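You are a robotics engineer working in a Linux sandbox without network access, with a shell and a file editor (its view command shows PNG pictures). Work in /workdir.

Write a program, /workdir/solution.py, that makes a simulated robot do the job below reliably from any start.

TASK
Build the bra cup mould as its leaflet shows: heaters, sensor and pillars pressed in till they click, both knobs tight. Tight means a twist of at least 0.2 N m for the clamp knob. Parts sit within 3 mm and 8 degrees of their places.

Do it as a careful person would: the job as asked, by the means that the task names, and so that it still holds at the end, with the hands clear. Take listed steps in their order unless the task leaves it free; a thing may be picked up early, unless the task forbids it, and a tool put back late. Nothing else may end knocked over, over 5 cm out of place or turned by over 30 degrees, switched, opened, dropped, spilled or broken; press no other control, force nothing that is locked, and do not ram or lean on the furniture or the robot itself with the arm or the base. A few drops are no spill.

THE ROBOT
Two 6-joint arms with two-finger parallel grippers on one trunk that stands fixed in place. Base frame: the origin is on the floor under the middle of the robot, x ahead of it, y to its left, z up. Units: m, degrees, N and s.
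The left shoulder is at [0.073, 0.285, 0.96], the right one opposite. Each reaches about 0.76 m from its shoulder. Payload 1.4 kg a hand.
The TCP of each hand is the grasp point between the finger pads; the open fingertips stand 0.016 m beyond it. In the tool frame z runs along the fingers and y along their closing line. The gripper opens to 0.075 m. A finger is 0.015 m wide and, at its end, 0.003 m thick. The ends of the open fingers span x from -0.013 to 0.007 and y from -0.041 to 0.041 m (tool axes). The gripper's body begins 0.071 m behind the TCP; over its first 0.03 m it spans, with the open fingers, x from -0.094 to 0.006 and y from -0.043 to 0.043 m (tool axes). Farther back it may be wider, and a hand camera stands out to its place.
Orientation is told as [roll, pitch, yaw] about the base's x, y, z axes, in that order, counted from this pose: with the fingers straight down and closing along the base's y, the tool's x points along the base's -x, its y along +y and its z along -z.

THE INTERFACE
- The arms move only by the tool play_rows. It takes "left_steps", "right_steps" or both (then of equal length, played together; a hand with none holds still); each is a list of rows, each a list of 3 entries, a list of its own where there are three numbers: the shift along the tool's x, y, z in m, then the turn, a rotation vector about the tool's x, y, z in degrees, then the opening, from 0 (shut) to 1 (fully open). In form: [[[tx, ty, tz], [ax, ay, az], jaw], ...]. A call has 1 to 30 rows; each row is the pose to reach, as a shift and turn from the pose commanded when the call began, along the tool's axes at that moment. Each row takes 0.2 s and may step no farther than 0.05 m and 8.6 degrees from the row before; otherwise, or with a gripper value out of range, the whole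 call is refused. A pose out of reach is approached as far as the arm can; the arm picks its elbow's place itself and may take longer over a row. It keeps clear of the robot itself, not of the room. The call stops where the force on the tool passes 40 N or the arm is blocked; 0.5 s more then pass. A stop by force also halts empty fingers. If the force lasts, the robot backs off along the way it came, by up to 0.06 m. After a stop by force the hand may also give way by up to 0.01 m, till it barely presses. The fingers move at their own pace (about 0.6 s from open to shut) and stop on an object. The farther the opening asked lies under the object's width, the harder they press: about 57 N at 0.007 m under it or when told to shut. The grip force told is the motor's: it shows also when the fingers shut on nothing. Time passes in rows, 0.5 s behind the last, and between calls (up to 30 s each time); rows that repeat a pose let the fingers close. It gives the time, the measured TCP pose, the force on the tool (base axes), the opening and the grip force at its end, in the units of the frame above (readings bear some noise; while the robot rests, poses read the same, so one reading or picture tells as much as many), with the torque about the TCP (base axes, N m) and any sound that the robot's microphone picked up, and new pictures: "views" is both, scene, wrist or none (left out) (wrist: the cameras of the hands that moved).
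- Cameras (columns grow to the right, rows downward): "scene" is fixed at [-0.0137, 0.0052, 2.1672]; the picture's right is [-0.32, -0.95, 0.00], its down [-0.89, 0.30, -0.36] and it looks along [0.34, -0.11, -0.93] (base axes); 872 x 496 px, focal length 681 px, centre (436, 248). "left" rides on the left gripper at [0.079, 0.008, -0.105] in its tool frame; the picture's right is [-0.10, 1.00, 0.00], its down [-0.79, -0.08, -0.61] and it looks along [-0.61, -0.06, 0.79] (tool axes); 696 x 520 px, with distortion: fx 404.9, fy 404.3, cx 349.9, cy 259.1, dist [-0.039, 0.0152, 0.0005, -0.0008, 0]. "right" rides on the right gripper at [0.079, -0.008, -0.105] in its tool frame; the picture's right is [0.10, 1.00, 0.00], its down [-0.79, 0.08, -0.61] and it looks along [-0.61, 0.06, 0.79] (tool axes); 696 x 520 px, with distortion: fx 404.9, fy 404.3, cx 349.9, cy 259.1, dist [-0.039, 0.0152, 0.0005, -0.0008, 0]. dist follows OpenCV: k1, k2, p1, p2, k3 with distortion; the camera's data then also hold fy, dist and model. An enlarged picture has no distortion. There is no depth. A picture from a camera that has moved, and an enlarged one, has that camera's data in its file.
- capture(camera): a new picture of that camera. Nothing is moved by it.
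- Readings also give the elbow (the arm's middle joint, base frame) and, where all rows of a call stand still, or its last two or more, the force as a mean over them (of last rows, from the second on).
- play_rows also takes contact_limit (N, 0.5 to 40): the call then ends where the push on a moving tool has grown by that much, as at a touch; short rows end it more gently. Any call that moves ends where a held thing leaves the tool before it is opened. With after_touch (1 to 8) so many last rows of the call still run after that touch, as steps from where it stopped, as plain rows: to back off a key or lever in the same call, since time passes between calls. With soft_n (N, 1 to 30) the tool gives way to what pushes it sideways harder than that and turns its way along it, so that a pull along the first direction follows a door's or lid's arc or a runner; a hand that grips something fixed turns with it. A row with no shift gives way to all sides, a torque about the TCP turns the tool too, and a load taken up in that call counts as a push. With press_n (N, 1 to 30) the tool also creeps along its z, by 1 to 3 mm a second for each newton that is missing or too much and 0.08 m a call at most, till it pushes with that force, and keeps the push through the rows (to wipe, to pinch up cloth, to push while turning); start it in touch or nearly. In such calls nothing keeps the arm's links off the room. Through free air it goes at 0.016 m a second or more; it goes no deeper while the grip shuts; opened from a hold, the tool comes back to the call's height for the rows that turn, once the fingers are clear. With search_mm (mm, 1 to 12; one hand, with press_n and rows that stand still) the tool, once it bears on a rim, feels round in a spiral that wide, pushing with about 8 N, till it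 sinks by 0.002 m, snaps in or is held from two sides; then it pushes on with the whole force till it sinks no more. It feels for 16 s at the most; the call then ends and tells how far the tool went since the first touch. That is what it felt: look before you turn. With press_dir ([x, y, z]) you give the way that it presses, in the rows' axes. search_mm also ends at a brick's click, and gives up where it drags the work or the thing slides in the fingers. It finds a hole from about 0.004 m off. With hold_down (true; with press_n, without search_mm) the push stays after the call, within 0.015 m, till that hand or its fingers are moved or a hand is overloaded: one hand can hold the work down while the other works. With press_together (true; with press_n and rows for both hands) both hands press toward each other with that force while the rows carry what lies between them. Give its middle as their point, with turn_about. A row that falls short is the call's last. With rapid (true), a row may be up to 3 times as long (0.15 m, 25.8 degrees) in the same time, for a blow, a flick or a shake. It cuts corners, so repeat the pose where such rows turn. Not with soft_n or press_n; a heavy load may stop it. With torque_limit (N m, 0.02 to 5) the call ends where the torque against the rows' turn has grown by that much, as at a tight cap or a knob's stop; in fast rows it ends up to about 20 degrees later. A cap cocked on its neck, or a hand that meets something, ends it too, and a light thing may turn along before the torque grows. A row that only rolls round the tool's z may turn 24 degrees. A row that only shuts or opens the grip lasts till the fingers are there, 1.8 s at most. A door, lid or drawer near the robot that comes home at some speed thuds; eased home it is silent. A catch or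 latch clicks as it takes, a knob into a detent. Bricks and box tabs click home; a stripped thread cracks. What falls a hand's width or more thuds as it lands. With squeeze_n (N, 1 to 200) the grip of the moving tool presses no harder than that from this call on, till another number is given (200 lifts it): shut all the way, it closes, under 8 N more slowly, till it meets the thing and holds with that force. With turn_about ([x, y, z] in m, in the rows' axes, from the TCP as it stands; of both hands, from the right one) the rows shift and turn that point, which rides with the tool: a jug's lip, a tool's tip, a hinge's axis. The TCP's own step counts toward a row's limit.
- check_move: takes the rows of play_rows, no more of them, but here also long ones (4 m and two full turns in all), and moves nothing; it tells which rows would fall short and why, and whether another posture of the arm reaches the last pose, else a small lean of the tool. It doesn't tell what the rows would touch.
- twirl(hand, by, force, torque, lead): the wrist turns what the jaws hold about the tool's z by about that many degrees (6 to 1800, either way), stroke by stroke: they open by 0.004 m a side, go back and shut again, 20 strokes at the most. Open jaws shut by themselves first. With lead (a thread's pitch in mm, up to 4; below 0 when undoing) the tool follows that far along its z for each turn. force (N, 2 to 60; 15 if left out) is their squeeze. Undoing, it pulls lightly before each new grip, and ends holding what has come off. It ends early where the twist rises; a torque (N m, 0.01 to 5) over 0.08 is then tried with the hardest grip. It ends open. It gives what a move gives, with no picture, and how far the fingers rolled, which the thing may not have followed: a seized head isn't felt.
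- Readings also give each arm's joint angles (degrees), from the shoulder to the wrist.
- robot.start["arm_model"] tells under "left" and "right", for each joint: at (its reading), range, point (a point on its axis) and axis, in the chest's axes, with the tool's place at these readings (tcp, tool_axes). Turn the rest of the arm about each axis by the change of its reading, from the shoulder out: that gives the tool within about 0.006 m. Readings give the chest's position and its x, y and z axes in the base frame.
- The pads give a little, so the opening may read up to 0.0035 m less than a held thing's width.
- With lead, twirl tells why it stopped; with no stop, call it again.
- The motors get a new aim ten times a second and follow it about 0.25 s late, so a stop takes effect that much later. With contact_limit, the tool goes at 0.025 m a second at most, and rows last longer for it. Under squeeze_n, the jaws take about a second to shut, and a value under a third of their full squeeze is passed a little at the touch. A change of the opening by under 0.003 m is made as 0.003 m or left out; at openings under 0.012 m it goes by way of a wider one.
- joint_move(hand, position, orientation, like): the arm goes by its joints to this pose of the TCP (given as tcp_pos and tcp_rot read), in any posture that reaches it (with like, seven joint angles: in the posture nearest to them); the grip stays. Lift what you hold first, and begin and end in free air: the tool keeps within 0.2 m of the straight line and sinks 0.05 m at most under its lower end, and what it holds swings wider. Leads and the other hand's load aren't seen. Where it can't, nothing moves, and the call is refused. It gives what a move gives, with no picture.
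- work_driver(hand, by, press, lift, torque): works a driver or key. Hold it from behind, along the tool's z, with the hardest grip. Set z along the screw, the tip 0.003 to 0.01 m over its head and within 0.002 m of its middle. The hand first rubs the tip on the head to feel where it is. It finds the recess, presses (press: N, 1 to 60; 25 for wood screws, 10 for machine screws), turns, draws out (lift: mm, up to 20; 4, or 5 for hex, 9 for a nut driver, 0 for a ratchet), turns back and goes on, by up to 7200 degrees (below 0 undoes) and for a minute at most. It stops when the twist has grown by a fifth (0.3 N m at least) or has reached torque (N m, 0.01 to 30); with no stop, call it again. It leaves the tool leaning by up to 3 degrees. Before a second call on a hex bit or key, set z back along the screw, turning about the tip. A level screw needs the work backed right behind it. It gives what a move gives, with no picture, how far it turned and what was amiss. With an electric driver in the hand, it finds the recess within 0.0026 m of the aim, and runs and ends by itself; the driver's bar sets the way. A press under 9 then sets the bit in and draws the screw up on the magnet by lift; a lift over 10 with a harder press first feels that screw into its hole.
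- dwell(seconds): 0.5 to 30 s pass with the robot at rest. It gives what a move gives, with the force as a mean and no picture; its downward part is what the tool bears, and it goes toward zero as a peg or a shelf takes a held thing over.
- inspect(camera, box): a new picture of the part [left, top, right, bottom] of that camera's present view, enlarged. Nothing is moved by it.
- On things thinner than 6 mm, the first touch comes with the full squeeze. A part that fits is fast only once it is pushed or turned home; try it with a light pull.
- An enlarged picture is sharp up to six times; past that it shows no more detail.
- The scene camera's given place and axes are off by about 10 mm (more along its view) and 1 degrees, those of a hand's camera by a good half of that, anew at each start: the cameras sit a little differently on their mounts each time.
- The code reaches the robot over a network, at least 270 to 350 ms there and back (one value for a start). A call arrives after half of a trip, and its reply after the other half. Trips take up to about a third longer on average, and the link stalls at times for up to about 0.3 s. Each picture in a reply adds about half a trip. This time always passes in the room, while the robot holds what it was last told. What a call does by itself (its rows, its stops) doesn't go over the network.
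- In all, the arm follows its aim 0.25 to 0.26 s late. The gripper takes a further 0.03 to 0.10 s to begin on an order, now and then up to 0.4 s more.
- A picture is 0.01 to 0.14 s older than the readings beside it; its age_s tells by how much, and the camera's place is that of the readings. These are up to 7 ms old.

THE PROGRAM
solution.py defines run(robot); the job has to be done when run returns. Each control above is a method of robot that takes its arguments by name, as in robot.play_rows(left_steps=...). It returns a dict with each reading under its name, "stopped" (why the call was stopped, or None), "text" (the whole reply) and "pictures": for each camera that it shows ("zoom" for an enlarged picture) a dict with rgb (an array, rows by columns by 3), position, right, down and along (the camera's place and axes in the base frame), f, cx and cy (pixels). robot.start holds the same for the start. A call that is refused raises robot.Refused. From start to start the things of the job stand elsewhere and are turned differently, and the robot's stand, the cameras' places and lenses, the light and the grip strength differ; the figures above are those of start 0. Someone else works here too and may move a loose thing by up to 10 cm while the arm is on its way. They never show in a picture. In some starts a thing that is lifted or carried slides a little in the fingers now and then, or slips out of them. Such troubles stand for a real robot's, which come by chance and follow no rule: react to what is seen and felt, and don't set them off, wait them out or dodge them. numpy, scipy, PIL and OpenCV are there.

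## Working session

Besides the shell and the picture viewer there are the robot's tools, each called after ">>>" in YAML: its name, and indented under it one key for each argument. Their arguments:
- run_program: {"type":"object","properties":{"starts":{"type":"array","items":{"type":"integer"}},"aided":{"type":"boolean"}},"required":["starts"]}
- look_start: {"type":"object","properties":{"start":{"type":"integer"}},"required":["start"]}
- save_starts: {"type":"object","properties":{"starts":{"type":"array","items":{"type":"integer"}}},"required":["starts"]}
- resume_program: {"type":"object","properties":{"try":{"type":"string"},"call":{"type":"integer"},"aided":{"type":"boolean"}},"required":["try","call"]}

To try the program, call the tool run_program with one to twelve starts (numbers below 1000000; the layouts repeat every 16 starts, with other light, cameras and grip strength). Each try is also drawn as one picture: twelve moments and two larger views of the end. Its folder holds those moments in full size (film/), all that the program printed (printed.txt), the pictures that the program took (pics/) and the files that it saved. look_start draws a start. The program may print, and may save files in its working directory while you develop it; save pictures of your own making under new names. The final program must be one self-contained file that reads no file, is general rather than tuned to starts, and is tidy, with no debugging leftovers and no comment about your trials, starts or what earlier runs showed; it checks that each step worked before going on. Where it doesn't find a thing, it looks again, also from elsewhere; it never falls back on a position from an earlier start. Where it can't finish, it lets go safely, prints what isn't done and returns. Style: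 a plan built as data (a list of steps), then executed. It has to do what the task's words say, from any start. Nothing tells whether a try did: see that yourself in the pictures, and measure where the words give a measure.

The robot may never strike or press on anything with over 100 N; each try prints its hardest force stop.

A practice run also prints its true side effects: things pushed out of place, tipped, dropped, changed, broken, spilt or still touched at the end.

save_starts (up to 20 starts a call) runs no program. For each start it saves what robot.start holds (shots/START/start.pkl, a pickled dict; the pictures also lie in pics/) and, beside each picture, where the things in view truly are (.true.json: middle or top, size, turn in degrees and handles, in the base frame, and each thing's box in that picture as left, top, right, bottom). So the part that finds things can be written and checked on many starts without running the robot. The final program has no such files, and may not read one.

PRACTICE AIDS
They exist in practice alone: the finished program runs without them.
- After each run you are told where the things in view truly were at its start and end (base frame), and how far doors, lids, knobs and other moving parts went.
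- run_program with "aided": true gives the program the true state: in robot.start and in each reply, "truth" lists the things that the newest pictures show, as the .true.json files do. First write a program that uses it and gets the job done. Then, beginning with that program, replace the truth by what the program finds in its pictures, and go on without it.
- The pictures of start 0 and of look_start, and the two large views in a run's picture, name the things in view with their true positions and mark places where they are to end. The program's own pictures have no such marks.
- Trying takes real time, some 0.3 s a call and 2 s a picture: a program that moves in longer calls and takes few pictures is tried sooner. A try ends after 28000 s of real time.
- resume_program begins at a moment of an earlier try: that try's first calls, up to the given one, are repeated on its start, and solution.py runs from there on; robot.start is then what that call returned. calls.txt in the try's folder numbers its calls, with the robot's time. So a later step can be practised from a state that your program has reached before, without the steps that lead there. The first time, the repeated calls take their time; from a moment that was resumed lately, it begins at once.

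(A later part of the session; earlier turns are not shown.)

```bash
cd /workdir; wc -l dev/src/*.py; ls dev; ls runs | tail -5
```

```text
    24 dev/src/00_head.py
   130 dev/src/10_geometry.py
   315 dev/src/20_picture.py
   262 dev/src/30_arm.py
   181 dev/src/40_models.py
   136 dev/src/45_finding.py
   116 dev/src/50_motion.py
   355 dev/src/60_bench.py
   187 dev/src/70_planning.py
   305 dev/src/80_handling.py
   116 dev/src/82_room.py
    73 dev/src/85_knobs.py
   160 dev/src/90_plan.py
  2360 total
__pycache__
build.py
calib.py
core.py
data.py
det1.py
det2.py
det3.py
det3.sh
devtail.py
dims.py
dry.py
ed.py
exp1.py
exp10.py
exp11.py
exp12.py
exp13.py
exp14.py
exp15.py
exp16.py
exp17.py
exp18.py
exp19.py
exp2.py
exp3.py
exp4.py
exp5.py
exp6.py
exp7.py
exp8.py
exp9.py
exp_survey.py
explib.py
feas.py
held.py
kin.py
lab.py
layouts.py
lg.sh
mont.py
off.py
ov.py
pic.py
sim.py
src
top.py
v.py
vis0.py
world.py
x.sh
041_start6
042_start6
043_start6
044_start6
045_start6
```

```bash
cd /workdir; cat dev/src/00_head.py dev/src/10_geometry.py dev/src/30_arm.py
```

```text
"""Builds the bra cup mould of the leaflet with two soft arms.

The world frame is the robot's base frame, levelled on the mould's plate. All lengths are in
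metres and all angles in radians. Poses are 4 x 4 matrices, or stacks of them.
"""
import contextlib
import itertools
from dataclasses import dataclass, field, replace
from functools import cached_property, lru_cache

import cv2
import numpy as np
from scipy.optimize import least_squares
from scipy.spatial import cKDTree
from scipy.spatial.transform import Rotation

MM = 0.001
DEG = np.pi / 180
TABLE = 0.74
X, Y, Z = np.eye(3)


class Trouble(Exception):
    """A step did not work as meant."""
# ------------------------------------------------------------------ geometry


def unit(v):
    return v / np.maximum(np.linalg.norm(v, axis=-1, keepdims=True), 1e-12)


def shift(x=0.0, y=0.0, z=0.0):
    x, y, z = np.broadcast_arrays(x, y, z)
    T = np.tile(np.eye(4), x.shape + (1, 1))
    T[..., 0, 3], T[..., 1, 3], T[..., 2, 3] = x, y, z
    return T


def rot(axis, angle):
    """Turn about the x, y or z axis."""
    i, j = {"x": (1, 2), "y": (2, 0), "z": (0, 1)}[axis]
    T = np.tile(np.eye(4), np.shape(angle) + (1, 1))
    T[..., i, i] = T[..., j, j] = np.cos(angle)
    T[..., j, i], T[..., i, j] = np.sin(angle), -np.sin(angle)
    return T


def pose(position, axes):
    T = shift(*position)
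    T[:3, :3] = axes
    return T


def inverse(T):
    return np.linalg.inv(T)


def apply(T, points):
    return points @ np.swapaxes(T[..., :3, :3], -1, -2) + T[..., None, :3, 3]


def moved(T, twist):
    """T shifted by twist[:3] and turned about its own origin by twist[3:], in world axes."""
    return pose(T[:3, 3] + twist[:3], Rotation.from_rotvec(twist[3:]).as_matrix() @ T[:3, :3])


def difference(A, B):
    """The twist that takes B to A."""
    turn = Rotation.from_matrix(A[..., :3, :3] @ np.swapaxes(B[..., :3, :3], -1, -2)).as_rotvec()
    return np.concatenate([A[..., :3, 3] - B[..., :3, 3], turn], -1)


def between(A, B, count):
    """Poses on the straight way from A to B, without A."""
    twist = difference(B, A)
    return np.array([moved(A, twist * k / count) for k in range(1, count + 1)])


def raised(T, height):
    return shift(z=height) @ T


def flat(T, height=0.0):
    """The pose laid level at a height."""
    return shift(*T[:2, 3], height) @ rot("z", np.arctan2(T[1, 0], T[0, 0]))


def angle_between(a, b):
    return np.arccos(np.clip(np.sum(unit(a) * unit(b), -1), -1, 1))


def tool_axes(heading, tilt, spin=0.0):
    """Fingers down, leaning by tilt toward heading with the camera below, then spun."""
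    return rot("z", heading) @ rot("y", np.pi - tilt) @ rot("z", spin)


def grid(*values):
    return [v.ravel() for v in np.meshgrid(*values, indexing="ij")]


class Solids:
    """A set of boxes and cylinders, with signed distances and sight lines."""

    def __init__(self, poses=(), halves=(), rounds=()):
        self.poses = np.reshape(poses, (-1, 4, 4))
        self.halves = np.reshape(halves, (-1, 3))
        self.rounds = np.array(rounds, bool)

    def __add__(self, other):
        return Solids(np.r_[self.poses, other.poses], np.r_[self.halves, other.halves],
                      np.r_[self.rounds, other.rounds])

    def at(self, T):
        return Solids(T @ self.poses, self.halves, self.rounds)

    def distance(self, points, far=0.06):
        """Distance of each point from the nearest solid, told up to far."""
        cloud = points.reshape(-1, 3)
        result = np.full(len(cloud), far)
        x, y, z = np.ascontiguousarray(cloud.T)
        for T, half, is_round in zip(self.poses, self.halves, self.rounds):
            span = np.abs(T[:3, :3]) @ half + far
            near = np.flatnonzero((np.abs(z - T[2, 3]) < span[2]) & (np.abs(x - T[0, 3]) < span[0])
                                  & (np.abs(y - T[1, 3]) < span[1]))
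            if len(near):
                local = np.abs((cloud[near] - T[:3, 3]) @ T[:3, :3])
                if is_round:
                    local[:, 0], local[:, 1] = np.hypot(local[:, 0], local[:, 1]), -1.0
                out = local - half
                gap = np.linalg.norm(np.maximum(out, 0), axis=1) + np.minimum(out.max(1), 0)
                result[near] = np.minimum(result[near], gap)
        return result.reshape(points.shape[:-1])

    def hide(self, points, eye, depth=0.3 * MM):
        """Which points lie behind a solid that is shrunk by depth, seen from the eye."""
        axes, half = self.poses[:, :3, :3], (self.halves - depth)[:, None]
        start = (points - self.poses[:, None, :3, 3]) @ axes
        way = (eye - points) @ axes + 1e-12
        enter, leave = (-start - half * np.sign(way)) / way, (-start + half * np.sign(way)) / way
        a, b = np.sum(way[..., :2] ** 2, 2), np.sum((start * way)[..., :2], 2)
        root = np.sqrt(np.maximum(b * b - a * (np.sum(start[..., :2] ** 2, 2) - half[..., 0] ** 2), 0))
        enter[self.rounds, :, :2] = ((-b - root) / a)[self.rounds, :, None]
        leave[self.rounds, :, :2] = ((-b + root) / a)[self.rounds, :, None]
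        return np.any(np.maximum(enter.max(2), 0.002) < np.minimum(leave.min(2), 0.9), 0)


def box(x, y, z):
    """A box from its three ranges."""
    span = np.array([x, y, z], float)
    return Solids([shift(*span.mean(1))], [(span[:, 1] - span[:, 0]) / 2], [False])


def cylinder(radius, z, x=0.0, y=0.0):
    return Solids([shift(x, y, (z[0] + z[1]) / 2)], [[radius, radius, (z[1] - z[0]) / 2]], [True])
# ------------------------------------------------------------------ the arms

SHOULDER, UPPER_ARM, FOREARM, WRIST, HAND_LENGTH, HAND_OFFSET = 0.02, 0.264, 0.2522, 0.074, 0.1663, 0.044
ELBOW_BEND = 13.76 * DEG
JOINT_RANGE = np.array([[-146, -86.8, 4, -86.8, -86.8, -116.8], [171, 116.8, 174, 86.8, 86.8, 116.8]]) * DEG
STIFFNESS = np.array([80.0, 80.0, 80.0, 10.0, 10.0, 10.0])
FRICTION = np.array([0.24, 0.85, 0.6, 0.4, 0.46, 0.42]) * DEG
AIM_NOISE = 0.35 * DEG
GEAR_GIVE = np.array([0.05, 0.07, 0.03, 0.4, 0.2, 0.0]) * DEG
GEAR_PLAY = np.array([0.2, 0.0, 0.0, 0.08, 0.07, 0.07]) * DEG
PLAY_TORQUE = np.array([0.2, 0.2, 0.2, 0.04, 0.04, 0.04])
LINK_MASSES = np.array([1.24, 0.85, 0.46, 0.35, 0.55])
# How far off may be: the base's place and turn, the joint zeros, the camera's place and turn.
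ERROR_SIZES = np.repeat([20 * MM, 1.5 * DEG, 3 * DEG, 3 * DEG, 7 * MM, 0.4 * DEG], 3)
FULL_OPENING = 0.075


def link_frames(q):
    """Frames at the shoulder, the elbow, the two wrist joints and the TCP, in the arm's base."""
    q = np.moveaxis(q, -1, 0)
    shoulder = rot("z", q[0]) @ shift(SHOULDER) @ rot("y", q[1])
    elbow = shoulder @ shift(z=UPPER_ARM) @ rot("y", q[2] - ELBOW_BEND)
    pitch = elbow @ shift(z=FOREARM) @ rot("y", q[3] + ELBOW_BEND)
    yaw = pitch @ shift(z=WRIST) @ rot("x", q[4])
    return shoulder, elbow, pitch, yaw, yaw @ rot("z", q[5]) @ shift(HAND_OFFSET, 0, HAND_LENGTH)


def forward(q):
    return link_frames(q)[-1]


def backward(T):
    """Joint angles for TCP poses in the arm's base; not a number where out of reach."""
    wrist = (T @ shift(-HAND_OFFSET, 0, -HAND_LENGTH))[..., :3, 3]
    heading = np.arctan2(wrist[..., 1], wrist[..., 0])
    turned = rot("z", -heading) @ T
    pitch = np.arctan2(turned[..., 0, 2], turned[..., 2, 2]) % (2 * np.pi)
    yaw = -np.arcsin(np.clip(turned[..., 1, 2], -1, 1))
    rolled = rot("x", -yaw) @ rot("y", -pitch) @ turned
    out = np.hypot(wrist[..., 0], wrist[..., 1]) - SHOULDER - WRIST * np.sin(pitch)
    up = wrist[..., 2] - WRIST * np.cos(pitch)
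    cosine = (out ** 2 + up ** 2 - UPPER_ARM ** 2 - FOREARM ** 2) / (2 * UPPER_ARM * FOREARM)
    bend = np.arccos(np.where(np.abs(cosine) < 1, cosine, np.nan))
    lift = np.arctan2(out, up) - np.arctan2(FOREARM * np.sin(bend), UPPER_ARM + FOREARM * np.cos(bend))
    return np.stack([heading, lift, bend + ELBOW_BEND, pitch - lift - bend - ELBOW_BEND, yaw,
                     np.arctan2(rolled[..., 1, 0], rolled[..., 0, 0])], -1)


def joint_axes(q):
    """A point on each joint's axis, the axes, and the TCP pose."""
    shoulder, elbow, pitch, yaw, tcp = link_frames(q)
    points = np.array([np.zeros(3)] + [T[:3, 3] for T in (shoulder, elbow, pitch, yaw, yaw)])
    return points, np.array([Z, shoulder[:3, 1], elbow[:3, 1], pitch[:3, 1], yaw[:3, 0], yaw[:3, 2]]), tcp


def jacobian(q):
    points, axes, tcp = joint_axes(q)
    return np.c_[np.cross(axes, tcp[:3, 3] - points), axes].T


def holding_torque(q):
    """The torques with which the motors bear the arm's own weight."""
    p, axes, tcp = joint_axes(q)
    centres = np.array([(p[1] + p[2]) / 2, 0.45 * p[2] + 0.55 * p[3], 0.2 * p[3] + 0.8 * p[4], p[4],
                        p[4] + tcp[:3, :3] @ [0.005, 0, 0.085]])
    arms = np.cross(centres[None] - p[:, None], 9.81 * Z) * LINK_MASSES[:, None]
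    return np.triu(np.einsum("jmk,jk->jm", arms, axes), -1).sum(1)


def gear_slip(q, command):
    """How far the links trail what the motors read."""
    torque = STIFFNESS * (command - q) + holding_torque(q)
    return GEAR_GIVE * torque + GEAR_PLAY * np.tanh(torque / PLAY_TORQUE)


class Arm:
    """One arm: its calibrated kinematics, and moves that allow for its friction and softness.

    Joint angles are those of the links; only `motors` and `command` are as the motors read them.
    """

    def __init__(self, robot, side):
        self.robot, self.side = robot, side
        self.sign = 1 if side == "right" else -1
        self.mirror = np.array([self.sign, 1, 1, 1, self.sign, self.sign])
        self.limits = np.sort(JOINT_RANGE * self.mirror, 0)
        self.given_base = shift(0.06, -0.3 * self.sign, 0.96)
        self.errors, self.views = np.zeros(18), []
        self.read(robot.start)
        self.given_mount = inverse(self.given_base @ forward(self.motors)) @ given_place(robot.start["pictures"][side])
        self.command = self.motors.copy()
        self.opening = FULL_OPENING
        self.lags = np.array([-FRICTION, FRICTION])
        self.rising = np.ones(6, bool)
        self.held = self.grasp = None
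        self.loaded = self.lost = False
        self.heard = ""

    def read(self, reply):
        angles = np.delete(reply[self.side + "_joint angles"], 2) - np.array([0, 0, 0, 0, 90, 0])
        axes = Rotation.from_euler("xyz", reply[self.side + "_tcp_rot"], degrees=True).as_matrix()
        tcp = pose(reply[self.side + "_tcp_pos"], axes) @ rot("y", np.pi)
        self.motors = np.nanmean([angles * DEG * self.mirror, backward(inverse(self.given_base) @ tcp)], 0)
        self.width = reply[self.side + "_width"]
        self.reply = reply

    def call(self, control, **arguments):
        try:
            self.read(getattr(self.robot, control)(**arguments))
        except self.robot.Refused as refusal:
            raise Trouble(f"the {self.side} arm refused a move: {refusal}") from refusal
        self.heard += str(self.reply.get("heard") or "")
        return self.reply

    @property
    def base(self):
        return moved(self.given_base, self.errors[:6])

    @property
    def joints(self):
        return self.motors + self.errors[6:12] - gear_slip(self.motors, self.command)

    @property
    def tool(self):
        return self.base @ forward(self.joints)

    @property
    def mount(self):
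        return moved(self.given_mount, self.errors[12:])

    def solve(self, T):
        return backward(inverse(self.base) @ T)

    def room(self, q):
        """The least angle left to a joint's limit; below zero where out of reach."""
        motors = q - self.errors[6:12]
        room = np.minimum(motors - self.limits[0], self.limits[1] - motors)
        room[..., 2] = np.minimum(room[..., 2], np.minimum(q[..., 2], motors[..., 2]) - ELBOW_BEND - 12 * DEG)
        return np.nan_to_num(room.min(-1), nan=-1.0)

    def calibrate(self, place):
        """Refit the arm's errors, given where its camera truly is now."""
        self.views.append((self.motors - gear_slip(self.motors, self.command), place))
        joints, places = map(np.array, zip(*self.views))

        def misfit(sizes):
            errors = sizes * ERROR_SIZES
            camera = moved(self.given_base, errors[:6]) @ forward(joints + errors[6:12]) @ moved(self.given_mount, errors[12:])
            off = difference(camera @ shift(z=0.2), places @ shift(z=0.2))
            return np.r_[(off / np.repeat([0.5 * MM, 0.12 * DEG], 3)).ravel(), sizes]

        self.errors = least_squares(misfit, self.errors / ERROR_SIZES, loss="soft_l1", f_scale=2.0).x * ERROR_SIZES

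    def resync(self):
        """Make the commanded pose known again, by an absolute move to where the arm is."""
        T = self.given_base @ forward(self.motors)
        angles = Rotation.from_matrix((T @ rot("y", np.pi))[:3, :3]).as_euler("xyz", degrees=True)
        command = self.motors.copy()
        self.call("joint_move", hand=self.side, position=T[:3, 3].tolist(), orientation=angles.tolist())
        self.command, self.lost = command, False

    def send(self, commands, **options):
        """Play motor commands as rows, split where they are too long."""
        steps, last = [], self.command
        for command in np.clip(commands, self.limits[0] + 0.3 * DEG, self.limits[1] - 0.3 * DEG):
            command[2] = max(command[2], ELBOW_BEND + 4 * DEG)
            for count in range(1, 80):
                part = np.linspace(last, command, count + 1)
                poses = forward(part)
                twists = difference(poses[1:], poses[:-1])
                if (np.linalg.norm(twists.reshape(-1, 2, 3), axis=2) < [0.045, 8 * DEG]).all():
                    break
            steps += list(part[1:])
            last = command
        while steps:
            count = next(n for n in range(min(30, len(steps)), 0, -1)
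                         if np.abs(steps[n - 1] - self.command).sum() < 170 * DEG or n == 1)
            part, steps = np.array(steps[:count]), steps[count:]
            twists = difference(inverse(forward(self.command)) @ forward(part), np.eye(4))
            rows = [[t[:3].tolist(), (t[3:] / DEG).tolist(), self.opening / FULL_OPENING] for t in twists]
            self.call("play_rows", **{self.side + "_steps": rows}, **options)
            self.command = part[-1]
            if self.reply["stopped"] or "short by" in self.reply["text"]:
                self.command, self.lost = self.motors.copy(), True
                raise Trouble(f"the {self.side} arm was stopped: {self.reply['stopped'] or 'out of reach'}")

    def burden(self, q):
        """The wrench with which the tool bears what it carries."""
        if not self.loaded:
            return np.zeros(6)
        weight = 9.81 * self.held.kind.mass * Z
        lever = forward(q)[:3, :3] @ (inverse(self.grasp.pose) @ shift(z=self.held.kind.middle))[:3, 3]
        return np.r_[weight, np.cross(lever, weight)]

    def follow(self, path, wrench=np.zeros(6), learn=True, **options):
        """Lead the links along joint angles, pushing with a wrench (or one for each point).

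        Each motor that has to move is told to go farther by the lag that its friction causes. In free
        air the lag is learnt from where the arm comes to rest.
        """
        last, commands = self.joints, []
        idle = np.abs(path - last).max(0) < 0.17 * DEG
        for q, push in zip(path, np.broadcast_to(wrench, (len(path), 6))):
            self.rising = np.where(np.abs(q - last) > 0.15 * DEG, q > last, self.rising)
            last = np.where(np.abs(q - last) > 0.15 * DEG, q, last)
            lag = np.where(idle, self.lags.mean(0), np.where(self.rising, self.lags[1], self.lags[0]))
            lag = lag + jacobian(q).T @ (push + self.burden(q)) / STIFFNESS
            commands.append(q - self.errors[6:12] + gear_slip(q, q + lag) + lag)
        self.send(np.array(commands), **options)
        if learn:
            miss = np.clip(path[-1] - self.joints, -2 * DEG, 2 * DEG)
            miss = 0.5 * miss - 0.35 * np.clip(miss, -AIM_NOISE, AIM_NOISE)
            self.lags += miss * np.where([~self.rising, self.rising], 1.0, 0.7)
            middle = np.clip(self.lags.mean(0), -4 * DEG, 4 * DEG)
            half = np.clip((self.lags[1] - self.lags[0]) / 2, 0.5 * FRICTION, 1.6 * FRICTION)
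            self.lags = np.array([middle - half, middle + half])

    def reach(self, poses):
        path = self.solve(poses)
        if self.room(path).min() < -0.5 * DEG:
            raise Trouble(f"the {self.side} arm does not reach")
        return path

    def line(self, T, step=0.015, **options):
        """Move the tool straight to a pose."""
        twist = difference(T, self.tool)
        count = int(max(np.linalg.norm(twist[:3]) / step, np.linalg.norm(twist[3:]) / (5 * DEG))) + 1
        self.follow(self.reach(between(self.tool, T, count)), **options)

    def push(self, poses, forces):
        """Lead the tool through poses where it may touch things, with a force at each."""
        self.follow(self.reach(np.array(poses)), np.c_[forces, np.zeros((len(poses), 3))], learn=False)

    def relax(self):
        """Stop pushing, and bear no load."""
        self.loaded = False
        calm = self.motors + self.lags.mean(0)
        self.send(np.linspace(self.command, calm, 2 + int(np.abs(calm - self.command).max() / (3 * DEG)))[1:])

    def miss(self, T):
        """How far the fingers are from a pose."""
        twist = difference(T, self.tool)
        return np.linalg.norm(twist[:3]) + 0.02 * np.linalg.norm(twist[3:])

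    def settle(self, T, tolerance=1.5 * MM, tries=3):
        for _ in range(tries):
            if self.miss(T) < tolerance:
                break
            self.line(T)

    def grip(self, opening, **options):
        self.opening = float(np.clip(opening, 0, FULL_OPENING))
        self.send(np.array([self.command]), **options)
        return self.width

    def look(self, box=None):
        """A picture of the hand's camera, enlarged where a box is given."""
        if box is None:
            data = self.robot.capture(camera=self.side)["pictures"][self.side]
        else:
            data = self.robot.inspect(camera=self.side, box=[float(v) for v in box])["pictures"]["zoom"]
        return Picture.of(data, self.tool @ self.mount)
```

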